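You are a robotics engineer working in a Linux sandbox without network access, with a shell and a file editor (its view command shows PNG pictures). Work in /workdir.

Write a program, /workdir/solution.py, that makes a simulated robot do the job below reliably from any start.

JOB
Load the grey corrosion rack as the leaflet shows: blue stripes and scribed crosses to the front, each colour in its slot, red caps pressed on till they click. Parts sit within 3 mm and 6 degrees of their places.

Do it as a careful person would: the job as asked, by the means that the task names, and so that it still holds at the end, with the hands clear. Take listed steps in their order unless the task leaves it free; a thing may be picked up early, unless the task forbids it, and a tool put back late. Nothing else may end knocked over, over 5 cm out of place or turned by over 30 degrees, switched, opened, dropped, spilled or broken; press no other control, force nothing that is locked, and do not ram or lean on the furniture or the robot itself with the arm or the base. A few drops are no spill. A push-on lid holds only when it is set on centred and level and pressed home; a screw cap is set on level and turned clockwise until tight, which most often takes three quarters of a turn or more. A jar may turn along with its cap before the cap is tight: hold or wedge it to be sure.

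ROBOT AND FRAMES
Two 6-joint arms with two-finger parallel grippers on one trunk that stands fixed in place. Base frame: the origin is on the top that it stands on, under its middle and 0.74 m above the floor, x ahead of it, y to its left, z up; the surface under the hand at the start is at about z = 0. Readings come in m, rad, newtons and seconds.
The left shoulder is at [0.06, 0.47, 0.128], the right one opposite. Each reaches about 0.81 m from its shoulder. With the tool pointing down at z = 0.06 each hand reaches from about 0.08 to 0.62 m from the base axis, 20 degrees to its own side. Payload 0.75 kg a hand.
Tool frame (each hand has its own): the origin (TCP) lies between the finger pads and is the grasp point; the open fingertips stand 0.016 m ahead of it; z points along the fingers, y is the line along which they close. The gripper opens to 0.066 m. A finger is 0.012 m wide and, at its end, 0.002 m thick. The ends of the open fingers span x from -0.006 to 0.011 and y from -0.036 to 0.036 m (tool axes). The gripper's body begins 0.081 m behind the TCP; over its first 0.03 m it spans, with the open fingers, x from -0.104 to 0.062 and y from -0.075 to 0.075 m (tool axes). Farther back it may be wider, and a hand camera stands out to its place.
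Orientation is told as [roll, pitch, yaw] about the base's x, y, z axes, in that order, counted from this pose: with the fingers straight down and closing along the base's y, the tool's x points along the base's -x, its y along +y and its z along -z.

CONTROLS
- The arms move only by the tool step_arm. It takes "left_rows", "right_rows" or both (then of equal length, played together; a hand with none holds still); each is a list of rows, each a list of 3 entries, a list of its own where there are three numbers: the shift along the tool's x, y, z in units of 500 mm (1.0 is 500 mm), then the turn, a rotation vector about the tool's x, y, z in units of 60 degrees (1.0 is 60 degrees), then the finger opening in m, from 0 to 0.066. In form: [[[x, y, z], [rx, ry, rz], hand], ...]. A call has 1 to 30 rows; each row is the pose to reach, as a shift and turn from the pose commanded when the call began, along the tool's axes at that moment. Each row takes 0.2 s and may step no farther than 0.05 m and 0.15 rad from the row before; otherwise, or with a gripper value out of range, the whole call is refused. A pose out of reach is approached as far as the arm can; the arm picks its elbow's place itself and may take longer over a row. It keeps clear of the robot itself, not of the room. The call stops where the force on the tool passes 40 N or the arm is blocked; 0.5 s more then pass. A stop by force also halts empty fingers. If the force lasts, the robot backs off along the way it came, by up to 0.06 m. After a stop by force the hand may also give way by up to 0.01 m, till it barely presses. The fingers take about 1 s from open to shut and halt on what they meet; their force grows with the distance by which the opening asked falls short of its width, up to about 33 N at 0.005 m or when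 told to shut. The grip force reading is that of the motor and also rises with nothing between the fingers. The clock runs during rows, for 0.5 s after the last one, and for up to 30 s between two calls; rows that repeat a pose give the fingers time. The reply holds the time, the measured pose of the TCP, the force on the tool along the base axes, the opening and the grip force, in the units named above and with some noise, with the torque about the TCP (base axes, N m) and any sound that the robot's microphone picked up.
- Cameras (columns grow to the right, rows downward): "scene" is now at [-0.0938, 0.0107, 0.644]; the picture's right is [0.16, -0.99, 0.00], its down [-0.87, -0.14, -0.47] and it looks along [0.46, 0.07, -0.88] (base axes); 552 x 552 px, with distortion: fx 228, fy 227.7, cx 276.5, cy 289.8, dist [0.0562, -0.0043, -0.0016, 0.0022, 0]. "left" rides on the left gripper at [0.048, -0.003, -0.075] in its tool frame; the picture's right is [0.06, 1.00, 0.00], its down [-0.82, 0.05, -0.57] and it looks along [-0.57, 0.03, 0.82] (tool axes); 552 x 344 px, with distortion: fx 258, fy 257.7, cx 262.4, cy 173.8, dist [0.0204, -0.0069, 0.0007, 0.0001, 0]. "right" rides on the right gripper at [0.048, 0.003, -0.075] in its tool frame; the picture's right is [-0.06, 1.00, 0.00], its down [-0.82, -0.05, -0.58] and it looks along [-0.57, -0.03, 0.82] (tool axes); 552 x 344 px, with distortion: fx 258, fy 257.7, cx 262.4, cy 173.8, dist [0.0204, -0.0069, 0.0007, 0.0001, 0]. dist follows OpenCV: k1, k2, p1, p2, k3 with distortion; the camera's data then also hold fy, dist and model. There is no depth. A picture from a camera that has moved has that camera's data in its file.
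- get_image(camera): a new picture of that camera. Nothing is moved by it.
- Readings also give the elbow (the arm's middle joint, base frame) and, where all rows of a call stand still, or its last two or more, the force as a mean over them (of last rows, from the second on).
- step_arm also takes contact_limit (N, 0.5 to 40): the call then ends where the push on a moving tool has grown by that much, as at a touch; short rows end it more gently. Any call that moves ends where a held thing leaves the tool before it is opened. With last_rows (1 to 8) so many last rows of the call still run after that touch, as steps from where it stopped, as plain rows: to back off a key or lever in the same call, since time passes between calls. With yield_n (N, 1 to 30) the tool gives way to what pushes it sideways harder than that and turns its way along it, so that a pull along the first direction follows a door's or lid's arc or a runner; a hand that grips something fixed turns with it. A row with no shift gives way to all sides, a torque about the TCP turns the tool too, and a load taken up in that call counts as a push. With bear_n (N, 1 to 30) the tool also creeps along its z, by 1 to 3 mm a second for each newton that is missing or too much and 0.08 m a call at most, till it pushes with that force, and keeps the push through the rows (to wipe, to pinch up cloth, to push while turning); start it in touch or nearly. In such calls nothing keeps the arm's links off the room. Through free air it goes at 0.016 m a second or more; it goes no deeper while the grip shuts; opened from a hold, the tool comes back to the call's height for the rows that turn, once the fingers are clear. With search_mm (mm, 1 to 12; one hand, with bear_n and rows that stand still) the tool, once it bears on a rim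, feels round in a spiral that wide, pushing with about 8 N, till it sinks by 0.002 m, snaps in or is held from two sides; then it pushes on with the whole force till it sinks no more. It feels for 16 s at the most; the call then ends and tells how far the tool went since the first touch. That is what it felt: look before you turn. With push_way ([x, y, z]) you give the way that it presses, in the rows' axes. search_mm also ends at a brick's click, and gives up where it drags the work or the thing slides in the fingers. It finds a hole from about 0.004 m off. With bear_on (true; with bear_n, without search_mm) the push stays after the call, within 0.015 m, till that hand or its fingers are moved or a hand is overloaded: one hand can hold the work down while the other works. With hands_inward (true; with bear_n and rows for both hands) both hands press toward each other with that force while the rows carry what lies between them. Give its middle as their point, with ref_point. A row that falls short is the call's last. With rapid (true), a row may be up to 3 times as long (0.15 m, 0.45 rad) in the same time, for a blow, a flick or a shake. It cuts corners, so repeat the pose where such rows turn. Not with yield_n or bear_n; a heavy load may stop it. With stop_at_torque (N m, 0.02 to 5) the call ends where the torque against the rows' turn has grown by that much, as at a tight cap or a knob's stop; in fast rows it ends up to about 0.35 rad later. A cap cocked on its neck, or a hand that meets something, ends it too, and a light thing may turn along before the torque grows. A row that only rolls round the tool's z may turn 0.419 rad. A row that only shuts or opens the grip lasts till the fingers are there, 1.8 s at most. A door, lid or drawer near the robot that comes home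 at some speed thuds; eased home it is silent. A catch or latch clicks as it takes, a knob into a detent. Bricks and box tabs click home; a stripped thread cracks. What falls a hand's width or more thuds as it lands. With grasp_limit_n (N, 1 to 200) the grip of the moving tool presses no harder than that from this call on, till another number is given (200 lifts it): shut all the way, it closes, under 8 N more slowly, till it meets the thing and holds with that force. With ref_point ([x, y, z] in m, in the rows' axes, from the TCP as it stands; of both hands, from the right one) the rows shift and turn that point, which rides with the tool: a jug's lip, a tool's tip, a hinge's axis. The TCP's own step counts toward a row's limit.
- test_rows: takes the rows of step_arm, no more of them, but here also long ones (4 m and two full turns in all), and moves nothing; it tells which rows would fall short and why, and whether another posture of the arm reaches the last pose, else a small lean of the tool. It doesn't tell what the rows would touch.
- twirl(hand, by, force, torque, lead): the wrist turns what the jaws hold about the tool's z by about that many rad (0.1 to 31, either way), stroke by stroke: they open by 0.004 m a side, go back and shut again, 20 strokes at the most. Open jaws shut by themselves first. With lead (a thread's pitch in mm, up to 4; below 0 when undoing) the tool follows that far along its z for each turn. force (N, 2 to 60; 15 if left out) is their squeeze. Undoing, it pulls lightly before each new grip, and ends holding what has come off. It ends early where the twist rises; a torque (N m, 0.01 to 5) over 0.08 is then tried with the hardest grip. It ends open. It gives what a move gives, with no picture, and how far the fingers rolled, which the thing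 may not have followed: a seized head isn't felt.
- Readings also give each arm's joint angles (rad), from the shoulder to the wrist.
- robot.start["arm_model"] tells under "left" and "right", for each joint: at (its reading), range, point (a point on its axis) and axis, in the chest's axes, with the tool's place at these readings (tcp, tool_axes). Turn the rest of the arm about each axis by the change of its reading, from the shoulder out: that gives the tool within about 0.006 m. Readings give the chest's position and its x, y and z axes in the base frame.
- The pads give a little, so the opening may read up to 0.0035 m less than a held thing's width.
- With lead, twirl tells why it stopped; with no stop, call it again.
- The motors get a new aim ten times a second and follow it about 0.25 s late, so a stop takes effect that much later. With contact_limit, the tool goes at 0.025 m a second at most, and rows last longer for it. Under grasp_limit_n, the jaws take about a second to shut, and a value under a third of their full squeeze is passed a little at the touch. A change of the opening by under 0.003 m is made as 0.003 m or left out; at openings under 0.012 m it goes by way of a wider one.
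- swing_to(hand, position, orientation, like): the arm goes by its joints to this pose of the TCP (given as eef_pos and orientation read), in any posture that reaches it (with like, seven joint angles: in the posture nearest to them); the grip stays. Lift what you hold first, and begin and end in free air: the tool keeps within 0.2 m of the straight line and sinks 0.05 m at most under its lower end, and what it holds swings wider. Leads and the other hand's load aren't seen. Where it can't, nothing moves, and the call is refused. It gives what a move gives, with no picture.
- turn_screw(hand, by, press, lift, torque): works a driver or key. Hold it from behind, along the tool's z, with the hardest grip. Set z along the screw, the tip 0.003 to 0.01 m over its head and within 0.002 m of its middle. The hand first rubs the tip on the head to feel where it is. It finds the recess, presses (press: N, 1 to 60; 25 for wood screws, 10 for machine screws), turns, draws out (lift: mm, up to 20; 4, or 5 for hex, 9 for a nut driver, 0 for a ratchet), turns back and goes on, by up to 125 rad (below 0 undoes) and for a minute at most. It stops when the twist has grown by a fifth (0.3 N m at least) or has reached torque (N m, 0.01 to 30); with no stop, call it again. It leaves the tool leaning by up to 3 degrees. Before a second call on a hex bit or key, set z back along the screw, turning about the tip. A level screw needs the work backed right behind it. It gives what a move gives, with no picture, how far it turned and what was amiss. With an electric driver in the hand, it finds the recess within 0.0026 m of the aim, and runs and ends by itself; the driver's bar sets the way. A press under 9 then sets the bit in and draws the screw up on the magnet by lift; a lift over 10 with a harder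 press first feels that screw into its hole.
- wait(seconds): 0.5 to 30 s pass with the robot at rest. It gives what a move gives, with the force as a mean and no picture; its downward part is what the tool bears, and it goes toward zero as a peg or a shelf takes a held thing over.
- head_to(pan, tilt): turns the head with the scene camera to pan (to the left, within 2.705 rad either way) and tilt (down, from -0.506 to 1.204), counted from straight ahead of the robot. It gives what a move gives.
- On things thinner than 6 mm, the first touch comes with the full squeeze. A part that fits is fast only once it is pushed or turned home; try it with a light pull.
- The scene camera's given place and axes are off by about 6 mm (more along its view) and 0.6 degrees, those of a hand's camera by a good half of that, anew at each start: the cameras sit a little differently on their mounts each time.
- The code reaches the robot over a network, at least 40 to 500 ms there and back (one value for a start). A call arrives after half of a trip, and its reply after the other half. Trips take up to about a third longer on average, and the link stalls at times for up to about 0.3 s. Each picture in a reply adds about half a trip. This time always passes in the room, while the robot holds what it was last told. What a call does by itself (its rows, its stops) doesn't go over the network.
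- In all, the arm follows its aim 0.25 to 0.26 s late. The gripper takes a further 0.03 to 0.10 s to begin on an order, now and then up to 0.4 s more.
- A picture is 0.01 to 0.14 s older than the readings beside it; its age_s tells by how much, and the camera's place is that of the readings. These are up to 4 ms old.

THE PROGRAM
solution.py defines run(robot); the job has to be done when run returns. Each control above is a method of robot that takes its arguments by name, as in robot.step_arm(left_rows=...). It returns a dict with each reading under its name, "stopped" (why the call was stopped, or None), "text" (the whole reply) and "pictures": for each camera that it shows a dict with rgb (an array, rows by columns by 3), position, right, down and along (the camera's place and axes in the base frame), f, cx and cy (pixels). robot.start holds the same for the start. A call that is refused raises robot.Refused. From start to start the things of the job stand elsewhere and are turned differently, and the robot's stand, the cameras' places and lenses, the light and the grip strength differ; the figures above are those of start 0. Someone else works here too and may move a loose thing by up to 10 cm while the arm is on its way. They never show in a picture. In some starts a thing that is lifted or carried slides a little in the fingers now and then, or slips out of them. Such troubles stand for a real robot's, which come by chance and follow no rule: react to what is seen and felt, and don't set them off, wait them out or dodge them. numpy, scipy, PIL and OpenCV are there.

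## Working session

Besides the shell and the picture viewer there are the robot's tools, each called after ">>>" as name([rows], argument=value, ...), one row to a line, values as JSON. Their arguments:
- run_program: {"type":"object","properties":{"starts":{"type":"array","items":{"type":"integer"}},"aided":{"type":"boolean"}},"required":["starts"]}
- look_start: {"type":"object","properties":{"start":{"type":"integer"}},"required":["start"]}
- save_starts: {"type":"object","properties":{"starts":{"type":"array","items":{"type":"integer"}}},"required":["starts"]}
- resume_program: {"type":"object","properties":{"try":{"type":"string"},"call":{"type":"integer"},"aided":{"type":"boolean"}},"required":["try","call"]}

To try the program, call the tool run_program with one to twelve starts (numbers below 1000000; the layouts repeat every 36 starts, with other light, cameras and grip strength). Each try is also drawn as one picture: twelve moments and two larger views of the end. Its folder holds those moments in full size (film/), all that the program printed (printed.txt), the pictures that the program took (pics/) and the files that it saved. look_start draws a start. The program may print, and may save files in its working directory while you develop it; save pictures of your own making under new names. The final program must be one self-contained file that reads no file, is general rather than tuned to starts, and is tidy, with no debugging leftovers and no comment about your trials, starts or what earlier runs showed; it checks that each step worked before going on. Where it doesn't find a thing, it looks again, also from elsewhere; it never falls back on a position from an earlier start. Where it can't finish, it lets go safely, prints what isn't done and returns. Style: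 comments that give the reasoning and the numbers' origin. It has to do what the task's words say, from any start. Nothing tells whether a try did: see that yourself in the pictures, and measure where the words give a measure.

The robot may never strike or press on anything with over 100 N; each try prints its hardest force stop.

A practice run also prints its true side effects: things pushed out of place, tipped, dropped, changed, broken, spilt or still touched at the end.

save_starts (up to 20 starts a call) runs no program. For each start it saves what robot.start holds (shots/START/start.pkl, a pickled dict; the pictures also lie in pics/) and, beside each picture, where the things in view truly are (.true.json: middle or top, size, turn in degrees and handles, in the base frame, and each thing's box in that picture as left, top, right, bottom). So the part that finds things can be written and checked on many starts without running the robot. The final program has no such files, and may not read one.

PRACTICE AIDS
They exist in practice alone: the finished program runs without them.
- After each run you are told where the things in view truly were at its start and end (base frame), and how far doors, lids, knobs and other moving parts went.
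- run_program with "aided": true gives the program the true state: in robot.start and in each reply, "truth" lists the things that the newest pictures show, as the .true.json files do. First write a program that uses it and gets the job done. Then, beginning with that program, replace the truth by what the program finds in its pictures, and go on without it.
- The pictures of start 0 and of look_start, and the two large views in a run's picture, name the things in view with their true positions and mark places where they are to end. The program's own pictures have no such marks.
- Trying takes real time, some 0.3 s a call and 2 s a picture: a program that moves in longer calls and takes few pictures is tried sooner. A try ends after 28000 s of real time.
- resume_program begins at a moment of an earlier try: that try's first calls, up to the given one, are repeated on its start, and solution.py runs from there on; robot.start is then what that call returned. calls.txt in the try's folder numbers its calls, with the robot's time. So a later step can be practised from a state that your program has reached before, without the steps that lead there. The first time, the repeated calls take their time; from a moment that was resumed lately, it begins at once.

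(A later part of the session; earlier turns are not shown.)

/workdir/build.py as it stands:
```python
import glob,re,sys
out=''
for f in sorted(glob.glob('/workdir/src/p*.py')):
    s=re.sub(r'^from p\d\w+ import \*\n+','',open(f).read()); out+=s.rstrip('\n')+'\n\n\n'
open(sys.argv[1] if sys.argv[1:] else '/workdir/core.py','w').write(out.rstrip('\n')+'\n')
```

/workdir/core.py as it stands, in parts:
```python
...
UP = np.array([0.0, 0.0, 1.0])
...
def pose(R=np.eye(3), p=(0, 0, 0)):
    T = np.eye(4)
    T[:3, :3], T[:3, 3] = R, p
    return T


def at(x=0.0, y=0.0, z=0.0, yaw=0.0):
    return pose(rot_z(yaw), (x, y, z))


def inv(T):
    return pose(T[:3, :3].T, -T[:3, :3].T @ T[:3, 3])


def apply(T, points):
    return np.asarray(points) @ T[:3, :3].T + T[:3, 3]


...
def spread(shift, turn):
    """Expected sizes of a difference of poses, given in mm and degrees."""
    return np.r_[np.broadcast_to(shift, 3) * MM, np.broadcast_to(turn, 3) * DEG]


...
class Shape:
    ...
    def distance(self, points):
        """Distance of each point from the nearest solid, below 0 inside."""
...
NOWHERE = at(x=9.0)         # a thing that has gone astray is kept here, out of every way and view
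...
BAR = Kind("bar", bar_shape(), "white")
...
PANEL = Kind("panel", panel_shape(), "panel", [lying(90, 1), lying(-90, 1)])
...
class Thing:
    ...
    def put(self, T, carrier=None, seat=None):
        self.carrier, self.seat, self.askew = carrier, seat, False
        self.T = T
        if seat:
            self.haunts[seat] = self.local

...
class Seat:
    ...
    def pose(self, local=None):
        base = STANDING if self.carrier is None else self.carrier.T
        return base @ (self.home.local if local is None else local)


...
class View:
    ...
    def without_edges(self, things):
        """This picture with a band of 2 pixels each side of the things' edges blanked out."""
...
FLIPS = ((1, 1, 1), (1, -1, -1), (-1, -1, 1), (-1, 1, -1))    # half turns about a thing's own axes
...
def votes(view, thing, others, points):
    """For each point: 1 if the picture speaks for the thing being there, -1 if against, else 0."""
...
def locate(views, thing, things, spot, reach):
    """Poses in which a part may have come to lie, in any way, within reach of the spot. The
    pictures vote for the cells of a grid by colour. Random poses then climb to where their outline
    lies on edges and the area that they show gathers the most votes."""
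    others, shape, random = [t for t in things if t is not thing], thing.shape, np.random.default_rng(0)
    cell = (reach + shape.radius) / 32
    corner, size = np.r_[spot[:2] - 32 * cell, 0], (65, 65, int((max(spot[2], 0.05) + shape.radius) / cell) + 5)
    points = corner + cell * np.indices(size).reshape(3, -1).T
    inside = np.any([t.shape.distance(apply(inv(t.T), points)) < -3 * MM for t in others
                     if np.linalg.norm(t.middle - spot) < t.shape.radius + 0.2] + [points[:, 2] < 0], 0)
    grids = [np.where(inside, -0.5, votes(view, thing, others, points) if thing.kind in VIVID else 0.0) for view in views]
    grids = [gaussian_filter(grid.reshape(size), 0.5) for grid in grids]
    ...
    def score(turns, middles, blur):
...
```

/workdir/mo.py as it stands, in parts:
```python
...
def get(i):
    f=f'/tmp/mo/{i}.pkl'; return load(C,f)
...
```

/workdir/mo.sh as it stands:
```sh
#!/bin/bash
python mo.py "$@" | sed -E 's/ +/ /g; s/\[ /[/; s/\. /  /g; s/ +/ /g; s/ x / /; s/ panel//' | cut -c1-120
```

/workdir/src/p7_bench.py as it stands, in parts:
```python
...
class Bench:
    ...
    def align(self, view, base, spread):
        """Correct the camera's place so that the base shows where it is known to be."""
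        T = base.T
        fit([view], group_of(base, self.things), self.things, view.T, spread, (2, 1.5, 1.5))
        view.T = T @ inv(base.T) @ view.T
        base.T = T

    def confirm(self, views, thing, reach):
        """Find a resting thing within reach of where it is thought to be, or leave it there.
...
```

View /workdir/v/a.png

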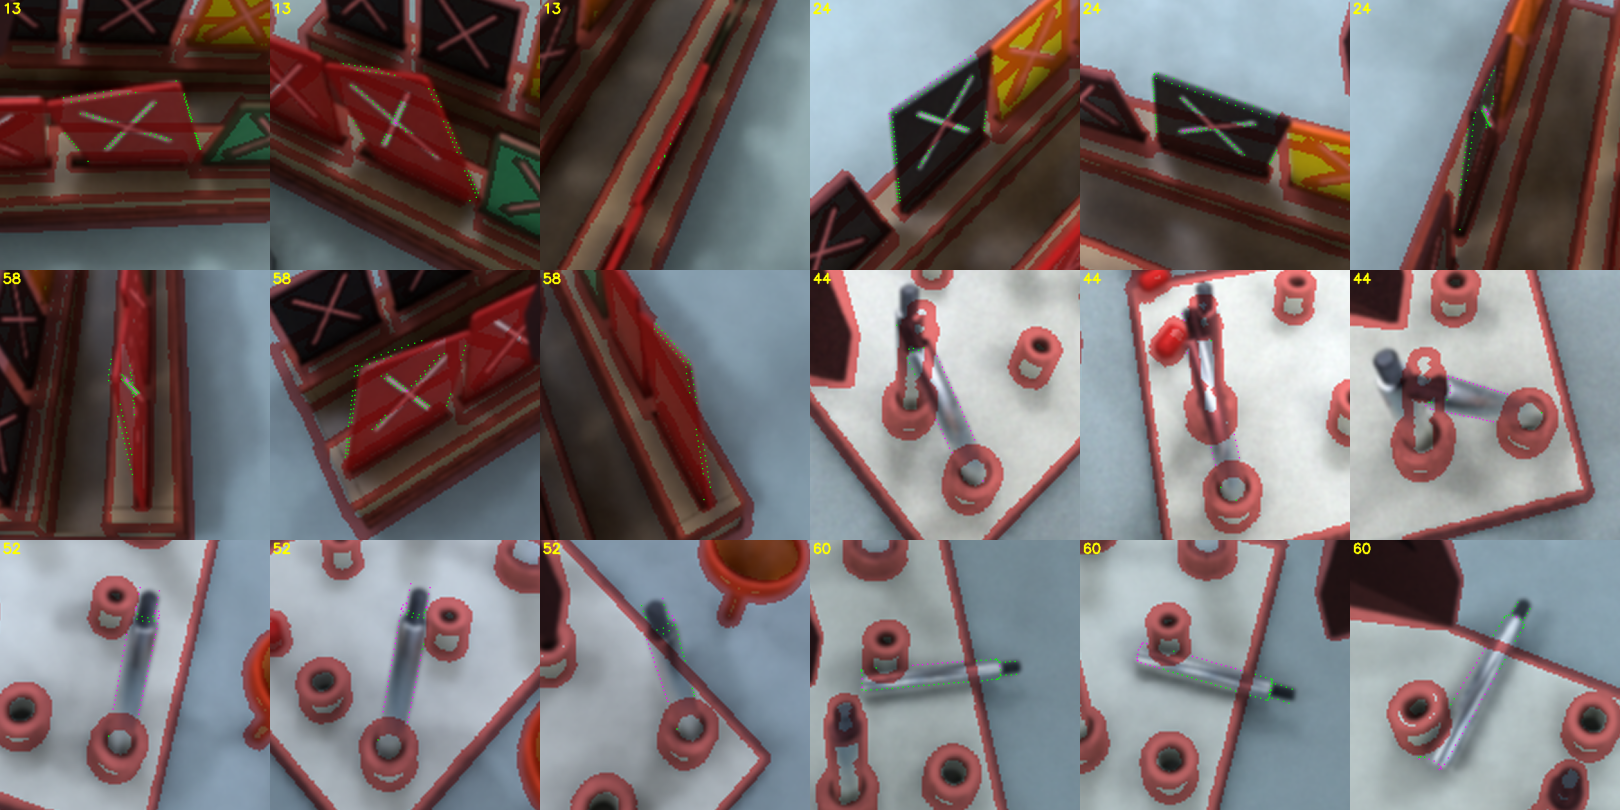

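```bash
cd /workdir && python pa.py <<'E'
@@ 4
np.ones((5, 5)))
            for uv, (nx, ny)
====
np.ones((4, 4)))
            for uv, (nx, ny)
@@ 5
def locate(views, thing, things, spot, reach):
    """Poses in which a part may have come to lie, in any way, within reach of the spot. The
    pictures vote for the cells of a grid by colour. Random poses then climb to where their outline
    lies on edges and the area that they show gathers the most votes."""
====
def locate(views, thing, things, spot, homes, reach=0.05):
    """Poses in which a part may have come to lie: in any way within reach of the spot, or caught
    askew at one of these homes. The pictures vote for the cells of a grid by colour. Random poses
    then climb to where their outline lies on edges and the area they show gathers the most votes."""
@@ 5
    skin = random.permutation
====
    views = [view.without_edges(others) for view in views]
    skin = random.permutation
@@ 5
    chance = (sum(grids)
...
def borne_out(
====
    def climb(turns, middles):
        for blur, longest in ((5, 0.4), (3, 0.2), (2, 0.1)):
            scores = score(turns, middles, blur)
            for _ in range(25):
                kept = np.argsort(-scores)[:np.clip(len(scores) * 24 // 25, 150, 2500)]
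                turns, middles, scores = turns[kept], middles[kept], scores[kept]
                steps = random.normal(0, longest, (2, len(middles), 3)) * 0.15 ** random.random((2, len(middles), 1))
                tried = Rotation.from_rotvec(steps[0]).as_matrix() @ turns, middles + steps[1] * shape.radius / 2
                new = score(*tried, blur)
                better = new > scores
                turns[better], middles[better], scores[better] = tried[0][better], tried[1][better], new[better]
        for _ in range(4):
            k = scores.argmax()
            # The outline is much the same with the part turned end over end, or back to front.
            yield from (pose(turns[k] * flip, middles[k]) @ at(*-shape.middle) for flip in FLIPS[:4 - 2 * thing.kind.turned])
            scores[(np.linalg.norm(middles - middles[k], axis=1) < 0.1 * shape.radius)
                   & (np.abs(turns[:, :, 2] @ turns[k][:, 2]) > 0.99)] = -np.inf

    chance = (sum(grids).ravel().clip(0) ** 4 + 1e-3) * ~inside * np.exp(-(((points - spot) / reach) ** 2).sum(1) / 2)
    middles = points[random.choice(len(points), 10000, p=chance / chance.sum())]
    found = list(climb(Rotation.random(len(middles), random_state=0).as_matrix(), middles))
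    for home in homes:
        if np.linalg.norm((home[:3, 3] - spot)[:2]) < 2 * reach:
            tilts = random.normal(0, {PANEL: (0.5, 0.1, 0.05), BAR: 0.07}.get(thing.kind, 0.3), (800, 3))
            turns = home[:3, :3] @ Rotation.from_rotvec(tilts).as_matrix()
            found += climb(turns, home[:3, 3] + turns @ shape.middle + random.uniform(0, 0.02, (800, 1)) * UP)
    return found


@@ 5
VOTE_WEIGHT = 0.5
====
VOTE_WEIGHT = 1.5
@@ 7
        views = [view.without_edges([t for t in self.things if t is not thing]) for view in views]
        anyhow = [*haunts.values(), *resting, *locate(views, thing, self.things, spot, 0.05)]
====
        anyhow = [*haunts.values(), *resting, *locate(views, thing, self.things, spot, haunts.values())]
@@ 7
        thing.put(NOWHERE)
        haunts = {
====
        thing.put(NOWHERE)
        # The pictures agree with each other better once the cameras are corrected on something large.
        base = min((self.rack, self.tray, self.stand), key=lambda t: t.shape.distance(apply(inv(t.T), spot[None]))[0])
        if self.confirm(views, base, 0):
            for view in views:
                self.align(view, base, spread(1.0, 0.25))
        haunts = {
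E
./mo.sh 4 7 24 42 43 44 45 51 52 56 59 60 66 40 13 58 34 6 69 26 70 25
```

```text
 4 5/14 tube 0.57->0.93 [431 -232 30.] [-0.12, -0.97, -0.21] moved 86 10s
 6 5/14 bar 0.57->0.68 [183 52 13.] [0.04, -0.0, 1.0] moved 3 8s
 7 5/14 bar 0.41->0.65 [225 -160 23.] [0.93, -0.06, 0.37] moved 24 10s
13 5/15 red 0.91->0.92 [221 398 61.] [-0.05, 0.36, 0.93] x[1.0, 0.2, -0.0] seat askew moved 0 6s
24 5/16 black 0.38->0.63 [297 356 61.] [-0.04, -0.21, 0.98] x[1.0, -0.2, -0.0] seat askew moved 11 11s
25 5/16 green 0.71->0.87 [223 239 69.] [-0.0, 0.0, 1.0] x[1.0, -0.2, 0.0] seat askew moved 3 7s
26 5/16 black 0.70->0.69 [294 345 59.] [-0.09, -0.6, 0.8] x[1.0, -0.2, -0.0] seat askew moved 1 10s
34 5/18 rod 0.58->0.56 [169 -284 6.] [-0.95, 0.33, -0.0] moved 2 9s
40 5/18 red 0.89->0.85 [305 406 51.] [0.13, 0.91, 0.38] x[1.0, -0.1, -0.0] moved 0 7s
42 5/18 black 0.37->0.81 [366 380 60.] [-0.02, -0.25, 0.97] x[1.0, -0.1, -0.0] seat askew moved 14 10s
43 5/18 black 0.25->0.90 [369 379 59.] [-0.01, -0.25, 0.97] x[1.0, -0.1, -0.0] moved 70 8s
44 5/19 rod 0.49->0.49 [268 -440 8.] [0.99, -0.12, -0.08] moved 46 7s
45 5/19 rod 0.69->0.58 [239 -355 11.] [0.1, 0.99, -0.02] moved 12 8s
51 5/19 black 0.47->0.64 [264 336 51.] [0.0, 0.0, 1.0] x[0.9, 0.4, -0.0] seat moved 1 11s
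52 5/20 rod 0.82->0.53 [323 -479 66.] [0.43, 0.3, 0.85] seat askew moved 101 10s
56 5/20 bar 0.46->0.92 [285 -113 63.] [-0.0, -0.0, 1.0] seat askew moved 26 12s
58 5/20 red 0.66->0.64 [203 270 63.] [0.05, -0.34, 0.94] x[1.0, 0.1, 0.0] seat askew moved 2 6s
59 5/20 black 0.26->0.39 [262 210 57.] [0.08, -0.83, 0.56] x[-1.0, 0.1, 0.3] seat askew moved 23 8s
60 5/21 rod 0.62->0.63 [391 -547 16.] [0.33, -0.94, 0.02] moved 45 6s
66 5/21 bar 0.43->0.79 [463 217 16.] [0.82, -0.27, 0.5] moved 33 9s
69 5/21 black 0.49->0.88 [249 252 32.] [-0.78, -0.63, 0.0] x[0.0, 0.0, 1.0] moved 44 11s
70 5/21 yellow 0.93->0.90 [317 147 59.] [0.19, -0.54, 0.82] x[0.9, 0.3, -0.0] seat askew moved 0 8s
```

```bash
cd /workdir && wc -l src/* && cat src/p9*
```

```text
      0 src/__pycache__
    180 src/p1_geometry.py
    180 src/p2_arm.py
    386 src/p3_things.py
    270 src/p4_vision.py
    265 src/p5_find.py
    327 src/p6_plan.py
    520 src/p7_bench.py
    331 src/p8_job.py
    264 src/p9_job.py
   2723 totalwc: src/__pycache__: Is a directory
```

```bash
cd /workdir && cat src/p8*
```

```text
from p7_bench import *


# ----------------------------------------------------------------------------------------------
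# Handling one part
# ----------------------------------------------------------------------------------------------

def feet(thing):
    """The points of a held thing that have to meet their place, in the tool frame."""
    half = {BAR: PEG_Y, PANEL: 25}.get(thing.kind, 0) * MM
    return apply(thing.local, [(0, half, 0), (0, -half, 0)])


def clasped(thing, tool, gap):
    """Does the thing touch the fingers' inner faces at this opening, without sticking in them?"""
    faces = np.array([(x, side * inner, z) for side in (1, -1) for z in range(-20, 17, 2)
                      for low, high, inner in [[np.interp(z, FINGER[::-1, 0], c) for c in FINGER[::-1, 1:4].T]]
                      for x in np.linspace(low, high, 6)]) * MM
    faces[:, 1] += np.repeat((1, -1), len(faces) // 2) * (gap + 0.7 * MM) / 2
    least = thing.shape.distance(apply(inv(thing.T) @ tool, faces)).reshape(2, -1).min(1)
    return abs(least.mean()) < 1.3 * MM


class Fitter(Bench):

    # ---- taking ------------------------------------------------------------------------------

    def pick(self, plan):
        arm, thing, grasp, station = plan.arm, plan.thing, plan.grasp, plan.pick
        tool = lambda: thing.T @ station.place.local @ inv(grasp.local)
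        back, planned = at(z=-APPROACH), tool()
        arm.fingers(grasp.opening)
        self.travel(arm, arm.solve(tool() @ back, station.q))
        view = self.view(arm)
        self.update(view)
        if not self.look_again(view, thing):
            self.lose(thing)
            raise Trouble(f"the {thing} is not where it was")
        if exceeds(difference(planned, tool()), 6, 15):
            raise Trouble(f"the {thing} lies otherwise than it seemed")
        arm.line(tool() @ at(z=-0.03), step=0.02, rest=False)
        if not arm.settle(tool(), [(0, 0, 0.008)], 1.0 * MM, 1.8 * MM):
            arm.line(arm.T @ back)
            self.lose(thing)
            raise Trouble(f"the fingers met something on their way to the {thing}")
        if thing.kind is PANEL and not thing.seat:
            # A panel that lies flat is only 2 mm high, so the fingertips have to rest on the top.
            arm.line(shifted(tool(), -UP * 6 * MM), 2 * MM)
        arm.fingers(0.0, grasp_limit_n=grasp.grip.force)
        if not arm.grips(grasp.grip.width * MM):
            found = arm.gap
            arm.fingers(grasp.opening)
            arm.line(arm.T @ back)
            self.lose(thing)
            raise Trouble(f"the fingers closed to {found / MM:.0f} mm on the {thing}")
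        # The pads centre the thing between them and turn it flat against them.
        local = inv(arm.T) @ thing.T @ station.place.local
        off = difference(STANDING, local @ inv(grasp.local)) * (1, 0, 1, 0, 1, 0)
        out = way_out(thing.T, station.place.depth) * (station.place.depth + SLIDE[thing.kind])
        thing.put(arm.T @ nudged(STANDING, off) @ grasp.local, arm)
        arm.held, arm.grasp, arm.load, arm.tied = thing, grasp, MASS.get(thing.kind, 0.0), STANDING
        arm.line(shifted(arm.T, out), step=0.008, rest=False)

    def look_again(self, view, thing):
        """Measure a thing just before it is taken."""
        if thing.kind is PANEL and thing.seat:
            # The panel is seen edge on from here, so what holds it tells more.
            held = self.confirm([view], self.stand if thing.carrier is self.stand else self.rack, 6 * MM)
            return self.in_seat([view], thing) > FOUND - 0.2 * bool(held)
        if thing.kind is CAP and not thing.seat:
            recognise(view, thing, self.things, view.project(thing.middle)[0], 10 * MM)
        if not self.confirm([view], thing, 10 * MM):
            return False
        fit([view], [thing], self.things, at(*thing.middle), spread((3, 3, 0.7), (0.3, 0.3, 5)), (2, 1.5))
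        return True

    def in_seat(self, views, thing):
        """Measure how a seated thing stands, within the play that its seat leaves it."""
        shift, turn = {BAR: (0.4, 0.15), PANEL: (1.0, (0.7, 2, 0.7))}.get(thing.kind, (0.4, (1, 1, 0.01)))
        home = thing.T
        return fit(views, [thing], self.things, home @ at(z=thing.seat.home.depth / 2), spread(shift, turn), expected=home)[0]

    # ---- putting -----------------------------------------------------------------------------

    def tie(self, views, base):
        """Correct the cameras on this thing, or on what carries it; returns the first one's change."""
        own = views[0].T
        while base and base.carrier:
            base = base.carrier
        if base:
            if not (self.confirm(views, base, 0) or self.confirm(views, base, 0.03)):
                self.lose(base)
                raise Trouble(f"the {base} is not where it was")
            for view in views:
                self.align(view, base, spread(0.7, 0.15))
        return views[0].T @ inv(own)

    def stereo(self, arm, seat):
        """Pictures from the working hand and the watching one."""
        views = self.views([arm, self.other(arm)])
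        return views, self.tie(views, seat.carrier)

    def measure_held(self, arm, seat, way=(), caution=0.07):
        """Find the seat and the held thing anew. The thing may have slid or swung between the pads,
        or been pushed back by one of these steps, but that has to fit better by `caution`.
        Returns whether it has."""
        views, correction = self.stereo(arm, seat)
        carrier = seat.carrier
        if carrier and carrier.kind in (ROD, TUBE) and self.in_seat(views, carrier) < FOUND - 0.2:
            if max(showing(view, carrier, self.things) for view in views) == 1:
                self.verify(carrier, views)
        thing, frame = arm.held, correction @ arm.T
        expected, pads = frame @ inv(arm.tied) @ thing.local, frame @ at(PAD_MIDDLE_X, 0, 8 * MM)
        # The hand's own camera sees much of the thing in front of the fingers.
        views[0].free = np.ones_like(views[0].free)
        views[0].limbs += [Thing(FINGERS[side], frame @ at(y=side * (arm.gap / 2 + 1.5 * MM))) for side in FINGERS]

        def weigh(T):
            thing.T, far = T, exceeds(difference(expected, T), 6, 8)
            share = fit(views, [thing], self.things, frame, spread((3, 0.6, 3), (0.7, 4, 0.7)),
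                        expected=T if far else expected)[0]
            moved = exceeds(difference(expected, thing.T), 4, 5)
            return share - caution * moved - 0.3 * (not clasped(thing, frame, arm.gap)), moved, thing.T

        down, results = frame[2, 1] * frame[:3, 1] - UP, [(FOUND - 0.1, False, expected), weigh(expected)]
        steps = [*np.outer(np.arange(0, SLIDE[thing.kind], 15 * MM), down), *way]
        for swings in ([0], [-25, 25], [-50, 50, -75, 75]):
            for swing, step in product(swings, steps):
                thing.T = pads @ pose(rot_y(swing * DEG)) @ inv(pads) @ shifted(expected, step)
                results += map(weigh, sweep(views, thing, self.things, pads))
            score, moved, thing.T = max(results, key=lambda result: result[0])
            if score > FOUND:
                break

        arm.tied = inv(arm.T) @ frame
        return moved

    def slot_entry(self, arm, T):
        """A slot is only 2 mm longer than a panel. So the panel is canted and dips one corner in,
        well inside the slot's end, then slides till that corner bears on the end; levelled from
        there, the other corner cannot miss. T: the panel's pose with its foot in the slot's mouth.
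        Returns the tool's poses on this way, if there is room for them."""
        room, local, ways = Room(self.obstacles()), arm.held.local, []
        for end in (1, -1):
            corner = at(y=end * 25 * MM)
            poses = [T @ at(0, -end * inward * MM, height * MM) @ corner @ pose(rot_x(-end * 6 * DEG))
                     @ inv(corner) @ inv(local) for inward, height in ((3, 5.5), (3, -3), (-2.5, -5.5))]
            found = [q for tool in poses[1:] for q in arm.solutions(tool, 0.05) if np.abs(q - arm.q).max() < 0.7]
            if len(found) == 2 and strain(found[1]) < np.inf:
                spare = min(room.spare(arm, q, arm.gap, 5 * MM) for q in found)
                ways += [(strain(found[1]) - spare / (2 * MM), poses)] * bool(spare > 0)
        return min(ways, key=lambda way: way[0], default=(0, []))[1]

    def insert(self, arm, seat, place):
        """Lower the held thing into the seat. Whether it went in shows in how far it sank."""
        thing, depth = arm.held, place.depth

        def goal(height, aside=(0, 0, 0)):
            T = seat.pose(place.local)
            return shifted(T, way_out(T, depth) * height + aside) @ inv(thing.local)

        def height():
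            T = seat.pose(place.local)
            return (thing.T[:3, 3] - T[:3, 3]) @ way_out(T, depth)

        planned = goal(0)
        tolerance = {FUNNEL: 1.2, CAP: 0.5}.get(thing.kind, 0.7) * MM if depth else 2 * MM
        # Aiming 9 mm into the mouth presses with about 10 N if the thing sits on the rim instead.
        probe = max(depth - 9 * MM, -2 * MM)
        entered = depth - 3.8 * MM if depth else 3 * MM
        back = way_out(seat.pose(place.local), depth)
        pushed = [back * step for step in np.arange(depth, 10 * MM, -18 * MM)]
        asides = [(0, 0), (0, 0), (0, 1), (0, -1), (1, 0), (-1, 0)]
        for attempt, aside in enumerate(np.c_[asides, np.zeros(len(asides))] * 1.3 * MM):
            self.measure_held(arm, seat, caution=0.02 if attempt % 2 else 0.07)
            if exceeds(difference(planned, goal(0)), 8, 7):
                raise Trouble(f"the {thing} has slid in the fingers")
            middle, gap = feet(thing).mean(0), arm.gap
            entry = self.slot_entry(arm, goal(depth, aside) @ thing.local) if thing.kind is PANEL else []
            above, *dips = entry or [goal(depth + 5.5 * MM, aside)]
            if arm.settle(above, feet(thing), tolerance, 2.5 * MM):
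                for T in dips + [goal(probe, aside)]:
                    arm.line(T, 3 * MM, middle)
            if height() < entered and abs(arm.gap - gap) < 1.5 * MM:
                if probe > 0:
                    arm.line(goal(0, aside), 5 * MM, middle)
                # A thing that sat on the rim may have been pushed up between the pads instead.
                if height() < max(3 * MM, 0.25 * depth) and (
                        not self.measure_held(arm, seat, pushed)
                        or not exceeds(difference(seat.pose(place.local), thing.T), 3.5, 10)):
                    return
            arm.line(shifted(arm.T, back * (depth + 10 * MM - min(height(), depth))), 5 * MM)
        raise Trouble(f"the {thing} does not go into its seat")

    def let_go(self, arm, seat, place):
        thing = arm.held
        arm.relax()
        arm.fingers(arm.grasp.opening)
        arm.held, arm.load = None, 0.0
        if place.depth:
            thing.put(seat.pose(place.local if seat in self.sources else None), seat.carrier, seat)
        else:
            thing.put(seat.pose(place.local), seat.carrier)
        thing.doubt = 0.5 * MM if place.depth else 3 * MM
        arm.line(arm.T @ at(z=-APPROACH), rest=False)

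    def watch(self, arm, points, busy, ways):
        """The other hand looks on from the side, which the working hand's camera cannot do."""
        other = self.other(arm)
        if self.face(other, points, (0.25, 0.31), 35, ways, busy, stay=1.5):
            return True
        self.park(other)
        return False

    def carry_out(self, plan):
        arm, thing, seat, place = plan.arm, plan.thing, plan.seat, plan.put.place
        T = seat.pose(place.local)
        # To be seen: the seat's mouth, and the lower half of the part as it hovers above that.
        mouth = shifted(T, way_out(T, place.depth) * place.depth)
        width, above = thing.shape.corners[:, 1].max(), SLIDE[thing.kind]
        heights = 0.008, above, above + thing.shape.middle[2]
        sights = apply(mouth, list(product((-0.01, 0.01), (-width, width), heights)))
        busy = [q for station in (plan.pick, plan.put) if station for q in ladder(arm, station.q)[::-3]]
        across = heading(arm.true_pose(plan.put.q)[:3, 1])
        ways = [heading(T[:3, 0])] if plan.grasp.grip is GRIPS[PANEL][0] else [across, across + np.pi]
        watching = self.watch(arm, sights, busy + [plan.put.q], ways)
        if plan.pick:
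            self.pick(plan)
        if place.depth:
            thing.haunts[seat] = place.local if seat in self.sources else seat.home.local
        T = seat.pose(place.local)
        hover = shifted(T, way_out(T, place.depth) * (place.depth + above)) @ inv(thing.local)
        self.travel(arm, arm.solve(hover, plan.put.q))
        if not watching:
            self.watch(arm, sights, [plan.put.q], ways)
        arm.clicked = False
        self.insert(arm, seat, place)
        released = thing.T
        self.let_go(arm, seat, place)
        released, thing.clicked = inv(thing.T) @ released, arm.clicked
        if place.depth:
            self.verify(thing, self.stereo(arm, seat)[0], released)

    def sits(self, views, thing, guesses):
        """Measure a thing in its seat, starting from each of these poses relative to its home.
        Returns the share of edges found, and whether it is askew."""
        home, results = thing.T, []
        turn = {BAR: (1, 0.5, 1), PANEL: (3, 4, 2)}.get(thing.kind, (4, 4, 0.01))
        for guess in guesses:
            thing.T = start = home @ guess
            share = fit(views, [thing], self.things, start @ at(z=thing.seat.home.depth), spread(2.5, turn))[0]
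            if thing.kind in VIVID and max(coverage(view, thing, self.things) for view in views) < 0.25:
                share = 0.0
            T, thing.T = thing.T, home
            results.append((share - 0.08 * thing.off_home(T), thing.off_home(T)))
        return max(results)

    def verify(self, thing, views, released=STANDING):
        """See that a thing is home in its seat. In doubt, look again from other sides, and make
        out from all these pictures how it lies."""
        closer, seen = self.close_views(thing), []
        while views[0]:
            share, askew = self.sits(views, thing, [STANDING, released])
            if share > FOUND + 0.05 and not askew:
                return
            views = [next(closer, None)]
            if views[0]:
                self.tie(views, thing.carrier)
                seen += views
        if seen and max(showing(view, thing, self.things) for view in seen) > 0.7:
            seat, thing.last_seen = thing.seat, thing.middle
            thing.haunts[seat] = thing.local
            if self.make_out(seen, thing, thing.middle) < FOUND - 0.1:
                thing.put(NOWHERE)
                self.drop(thing)
            if thing.seat is not seat or thing.askew:
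                raise Trouble(f"the {thing} is not home in its seat")

    # ---- pressing a cap home -----------------------------------------------------------------

    def press(self, cap):
        """Push on the cap with the shut fingertips till it clicks. The hand slants along its own
        arm's plane, since the wrist gives way sideways far more than in that plane."""
        top = lambda: apply(cap.T, (0, 0, 21 * MM))
        options = []
        for arm, tilt in product(self.arms, range(0, 60, 5)):
            R = tool_pose(top(), heading(top() - shoulder(arm.hand)), tilt * DEG)[:3, :3]
            tip = np.array([PAD_MIDDLE_X + min(tilt, 5) * MM, 0, FINGERTIP_Z])
            options += [(strain(q) + (tilt / 20) ** 2, arm, R, tip, q)
                        for q in arm.solutions(pose(R, top() + UP * 0.022 - R @ tip))]
        if not options:
            raise Trouble("no hand reaches the cap")
        _, arm, R, tip, q = min(options, key=lambda option: option[0])
        sights = top() + np.array(list(product((-0.012, 0.012), (-0.012, 0.012), (-0.02, 0))))
        self.watch(arm, sights, ladder(arm, q)[::-3] + [q], heading(R[:, 1]) + np.array([0, np.pi]))
        self.travel(arm, q)
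        self.in_seat(self.stereo(arm, cap.seat)[0], cap.carrier)
        arm.fingers(0.0, grasp_limit_n=200)
        arm.settle(pose(R, top() + UP * 4 * MM - R @ tip), [tip], 1.0 * MM, 2.5 * MM)
        arm.line(pose(R, top() - UP * 2 * MM - R @ tip), 3 * MM, tip)
        # The springs of the joints give the force: their aims lead by torque over stiffness.
        touch, spot, arm.clicked = arm.q, apply(arm.T, tip), False
        J = jacobian(arm.hand, touch)
        J[:3] += np.cross(J[3:].T, R @ tip).T
        rest, drift, last = touch - arm.lag(touch)[0], np.zeros(6), arm.aim
        for force in (10, 16, 22, 27, 32):
            aim = rest + J[:3].T @ (-force * UP) / STIFFNESS - drift
            arm.send(list(np.linspace(last, aim, 4)[1:]))
            cap.clicked = arm.clicked
            if cap.clicked:
                break
            drift += np.linalg.lstsq(J, np.r_[(apply(arm.T, tip) - spot) * (1, 1, 0), vector_of(arm.T[:3, :3] @ R.T)], rcond=None)[0]
            last = aim
        arm.send(list(np.linspace(arm.aim, rest, 4)[1:]))
        arm.line(shifted(arm.T, UP * 0.022), rest=False)
        cap.clicked = arm.clicked
        if not cap.clicked:
            raise Trouble("the cap did not click")

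    # ---- shoving a part to where it can be taken ---------------------------------------------

    def shove(self, thing, arm, q, step):
        """Lower the shut fingertips beside the thing and sweep them along this step."""
        start = arm.true_pose(q)
        arm.fingers(0.0, grasp_limit_n=200)
        self.travel(arm, arm.solve(start @ at(z=-APPROACH), q))
        arm.line(start @ at(z=-0.02), step=0.02, rest=False)
        arm.settle(start, [(0, 0, FINGERTIP_Z)], 1.5 * MM, 1.5 * MM)
        arm.line(shifted(start, step), 4 * MM)
        arm.line(shifted(arm.T, -6 * MM * unit(step)) @ at(z=-APPROACH), rest=False)
        thing.T, thing.doubt = shifted(thing.T, step - SHOVE_GAP * unit(step)), 1.5 * SCENE_DOUBT
```

```bash
cd /workdir && cat src/p9_job.py
```

```text
from p8_job import *


# ----------------------------------------------------------------------------------------------
# The job
# ----------------------------------------------------------------------------------------------

# The leaflet's steps 7 and 8, from the left as the robot sees it.
ROWS = {"rear": ("yellow", "green", "black", "red"), "front": ("black", "red", "yellow", "green")}
ATTEMPTS = 10           # moves and mishaps for one seat before it is given up


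class Job(Fitter):
    def __init__(self, robot):
        super().__init__(robot)
        self.seats, self.attempts = {}, Counter()


    def carries(self, thing):
        return any(other.carrier is thing for other in self.things)

    def done(self, seat):
        thing = self.occupant(seat)
        return (bool(thing) and thing.colour == seat.colour and not thing.askew
                and (thing.clicked or thing.kind is not CAP))

    def steps(self):
        """The leaflet's steps with their seats, as far as these are there yet. A step begins at the
        seat farthest from the parts, so that the nearer ones can serve as relays."""
        def kept(carrier, name, make):
            return self.seats.setdefault((carrier, name), make)

        def far_first(seats, supply):
            return sorted(seats, key=lambda seat: -np.linalg.norm(seat.pose()[:2, 3] - supply.middle[:2]))

        def on(seats, make):
            return [kept(thing, "top", make(thing)) for thing in map(self.occupant, seats) if thing]

        rack = self.rack
        rods = far_first(kept(rack, "rods", [socket(ROD, rack, xy, RACK_TOP, 48.7) for xy in ROD_SEATS]), self.tray)
        tubes = far_first(kept(rack, "tubes", [socket(TUBE, rack, xy, RACK_TOP, 50.8) for xy in TUBE_SEATS]), self.tray)
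        bars = kept(rack, "bars", [socket(BAR, rack, (x, 0), RACK_TOP, 51.8) for x in (REAR_BAR_X, FRONT_BAR_X)])
        steps = {"rods": rods, "caps": on(rods, cap_seat), "tubes": tubes,
                 "funnels": on(tubes, funnel_seat), "bars": bars}
        for (row, colours), bar in zip(ROWS.items(), map(self.occupant, bars)):
            slots = kept(bar, row, [slot(bar, *place) for place in zip(SLOT_Y, colours)]) if bar else []
            steps[f"panels of the {row} row"] = far_first(slots, self.stand)
        return steps

    def all_seats(self):
        return [seat for step in self.steps().values() for seat in step]

    # ---- deciding ----------------------------------------------------------------------------

    def spots(self, thing):
        """Free places on the rack and the table where the thing can rest, the nearest first."""
        kind, room = thing.kind, Room([t for t in self.obstacles() if t is not thing], -1.0)
        rests = kind.rests[kind is ROD:] if kind is not PANEL else []
        found = []
        for x, y in product(np.arange(0.16, 0.55, 0.04), np.arange(-0.4, 0.41, 0.04)):
            carrier, level = support(self.things, np.array([x, y, 0]))
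            for rest, yaw in product(rests, range(0, 360, 45)):
                if yaw == 0 or not kind.turned or rest[2, 2] < 0.9:
                    T = at(x, y, level, yaw * DEG) @ at(*-apply(rest, kind.shape.middle)[:2]) @ rest
                    if room.gap(apply(T, kind.skin) + UP * 0.02 * bool(carrier), 0.015) > 0.014 and (
                            not carrier or support(self.things, T[:3, 3] + (T[:3, 3] - (x, y, 0)))[0] is carrier):
                        cost = np.hypot(*(self.rack.middle - (x, y, 0))[:2]) + 0.3 * np.hypot(*(thing.middle - (x, y, 0))[:2])
                        found.append((cost + 0.1 * (rest[2, 2] < 0.9), Seat(kind, carrier, inv(carrier.T) @ T if carrier else T, 0)))
        # Mixing the order a little gives a wide choice of places and turns among the first ones.
        costs = [cost for cost, _ in found] + np.random.default_rng(0).uniform(0, 0.25, len(found))
        return [found[k][1] for k in np.argsort(costs)[:200]]

    def relays(self, thing, later=(), loose=True):
        """Places where the thing can wait for another grasp or the other hand."""
        yield from (seat for seat in (*later, *self.sources) if seat.kind is thing.kind and not self.occupant(seat))
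        yield from self.spots(thing) if loose else []

    def choose(self, seat, earlier, later):
        """The next move towards filling the seat."""
        free = [t for t in self.all(seat.kind) if t.seat not in earlier and not self.carries(t)]
        if seat.kind in (CAP, FUNNEL):
            # Pulled off again, a cap or a funnel takes its rod or tube along.
            free, later = [t for t in free if t.seat not in later], []
        free = [t for t in free if t.colour in (seat.colour, "panel")]
        free = [t for t in free if t.seat is seat] or [t for t in free if not t.astray] or free
        for thing in [self.rack] + [self.stand] * (seat.kind in (BAR, PANEL)) + free:
            if thing.doubt > 2 * MM and not isinstance(thing.carrier, Arm) and not self.inspect(thing):
                self.lose(thing)
                raise Trouble(f"the {thing} is not where it was")
        free = [t for t in free if t.colour == seat.colour]
        held = [arm.held for arm in self.arms if arm.held]
        options = [Moves(self.arms, thing, self.obstacles()) for thing in held or free if thing in free]
        best, limit = None, HARDEST
        for moves in options:
            undoing = DETOUR * (moves.thing.seat in later and self.done(moves.thing.seat))
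            plan = moves.plan(seat, limit - undoing)
            if plan:
                best, limit = plan, plan.cost + undoing
        limit = limit if best else 2 * HARDEST
        for moves in options if limit > EASY else ():
            patience = 30       # how many more places are tried once one has been found to work
            for relay in self.relays(moves.thing, later, limit > AWKWARD) if moves.can_take() else ():
                first = moves.plan(relay, limit - DETOUR)
                second = first and moves.plan(seat, limit - DETOUR - first.cost, relay)
                if second:
                    best, limit = first, first.cost + second.cost + DETOUR
                patience -= bool(best)
                if limit < EASY + DETOUR and best.seat is not seat or not patience:
                    break
        if held:
            return best or self.plan_aside(held[0], later)
        return best or self.plan_clearing(free)

    def plan_aside(self, thing, later=(), away_from=None):
        """A move that gets the thing out of the hand, or out of the way of another; or None."""
        moves, relays = Moves(self.arms, thing, self.obstacles()), list(self.relays(thing, later))
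        if away_from:
            relays = [relay for relay in relays if relay.carrier is not self.rack
                      and np.linalg.norm(relay.pose()[:2, 3] - away_from.middle[:2]) > 0.11]
        plans = (moves.plan(relay, limit) for limit in (EASY, AWKWARD, HARDEST) for relay in relays)
        return next(filter(None, plans), None) if moves.can_take() else None

    def plan_clearing(self, things):
        """A move that takes away a part which keeps the hands from one of these things; or None."""
        loose = [t for t in self.things if t.kind in GRIPS and (not t.seat or t.seat in self.sources)]
        for thing in things:
            for other in sorted(loose, key=lambda t: np.linalg.norm(t.middle - thing.middle)):
                if other is not thing and np.linalg.norm(other.middle - thing.middle) < other.shape.radius + 0.12:
                    rest = [t for t in self.obstacles() if t is not other]
                    plan = Moves(self.arms, thing, rest).can_take() and self.plan_aside(other, away_from=thing)
                    if plan:
                        return plan
        return None

    # ---- doing -------------------------------------------------------------------------------

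    def advance(self, seat, earlier, later):
        thing = self.occupant(seat)
        if thing and thing.kind is CAP and not thing.askew:
            return self.press(thing)
        if thing and thing.colour != seat.colour and not any(arm.held for arm in self.arms):
            plan = self.plan_aside(thing)
        else:
            plan = self.choose(seat, earlier, later)
        if not plan:
            return self.loosen(seat)
        try:
            self.carry_out(plan)
        except Trouble:
            plan.thing.failures.append((plan.arm, plan.grasp.local, plan.seat))
            raise

    def loosen(self, seat):
        """No hand can take any part for this seat, so push a loose one to where a hand can."""
        loose = [t for t in self.all(seat.kind) if t.colour == seat.colour and not t.seat and not t.astray]
        for thing in [] if any(arm.held for arm in self.arms) else loose:
            options = list(shoves(self.arms, thing, self.obstacles()))
            if options:
                return self.shove(thing, *min(options, key=lambda option: option[0] + 30 * np.linalg.norm(option[3]))[1:])
        raise Trouble(f"no hand can bring a {seat.kind.name} to its seat")

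    def recover(self):
        """After a mishap: take stock of the hands, and find whatever has gone astray."""
        for arm in self.arms:
            if not arm.anchored:
                arm.anchor(arm.q)
            thing = arm.held
            if thing:
                arm.fingers(0.0)
                if arm.gap < 0.5 * MM:
                    self.drop(thing)
                    arm.held, arm.load = None, 0.0
        if self.lost:
            self.relocate()

    def review(self):
        """Look over the rack from both sides, in case something was knocked after it went in."""
        corners = apply(self.rack.T, np.array(list(product((-0.08, 0.08), (-0.12, 0.12), [0.09]))))
        self.park()
        for arm in self.arms:
            self.face(arm, corners, (0.3, 0.36), 45, [yaw_of(self.rack.T) - 0.5 * SIDE[arm.hand]])
        views = self.views(self.arms)
        self.tie(views, self.rack)
        # A part that carries others is hidden by them, but is in its place if they are.
        for thing in map(self.occupant, filter(self.done, self.all_seats())):
            if not self.carries(thing):
                self.verify(thing, views)

    def load(self):
        """Work at the first seat that is not done yet, till none is left and a last look agrees."""
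        mishap = bool(self.lost)
        while True:
            seats = self.all_seats()
            pending = [seat for seat in seats if not self.done(seat) and self.attempts[seat] < ATTEMPTS]
            seat = pending[0] if pending else None
            self.attempts[seat] += 1
            if self.attempts[seat] > ATTEMPTS:
                raise Trouble("the last look over the rack did not succeed")
            try:
                if mishap:
                    self.recover()
                    mishap = False
                elif seat:
                    k = seats.index(seat)
                    self.advance(seat, seats[:k], [s for s in seats[k + 1:] if s.kind is seat.kind])
                else:
                    return self.review()
            except Trouble as trouble:
                print(f"Trying again, as {trouble}.")
                mishap = True

    def begin(self):
        """Survey the bench; if that fails, once more with the head held otherwise."""
        for tilt in (1.0, 1.1, 0.9):
            try:
                return self.survey(tilt)
            except Trouble as trouble:
                print(f"Looking again, as {trouble}.")
        raise Trouble("the bench could not be surveyed")

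    def set_down(self, arm):
        """Lower the held thing, just as it hangs, onto the nearest free spot of the table."""
        thing, room = arm.held, self.room(arm)
        lowest = min(apply(thing.T, thing.shape.corners)[:, 2].min(), arm.T[2, 3] - 0.02)
        for x, y in sorted(product(np.arange(-0.3, 0.31, 0.05), repeat=2), key=np.linalg.norm):
            T = shifted(arm.T, (x, y, 1 * MM - lowest))
            for q in arm.solutions(shifted(T, UP * 0.025)):
                if on_table(T[:3, 3]) and room.free(arm, q) and route(arm, q, room):
                    self.travel(arm, q)
                    arm.line(T, 5 * MM)
                    return self.let_go(arm, Seat(thing.kind, None, thing.T, 0), Place(thing.T, 0.0))
        raise Trouble(f"there is no free spot for the {thing}")

    def leave(self):
        """Put down whatever is still held, and take the hands away."""
        for arm in self.arms:
            for attempt in range(3):
                try:
                    if not arm.anchored:
                        arm.anchor(arm.q)
                    if arm.held:
                        plan = attempt == 0 and self.plan_aside(arm.held)
                        self.carry_out(plan) if plan else self.set_down(arm)
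                    self.park(arm)
                    break
                except Trouble as trouble:
                    print(f"While leaving, {trouble}.")

    def report(self):
        if not self.things or not self.sources:
            return print("Not done: the whole job.")
        undone = [name for name, seats in self.steps().items() if len(seats) < 2 or not all(map(self.done, seats))]
        print("Not done: " + ", ".join(undone) + "." if undone else "The rack is loaded.")


def run(robot):
    job = Job(robot)
    try:
        job.begin()
        job.load()
    except Trouble as trouble:
        print(f"Giving up, as {trouble}.")
    job.leave()
    job.report()
```

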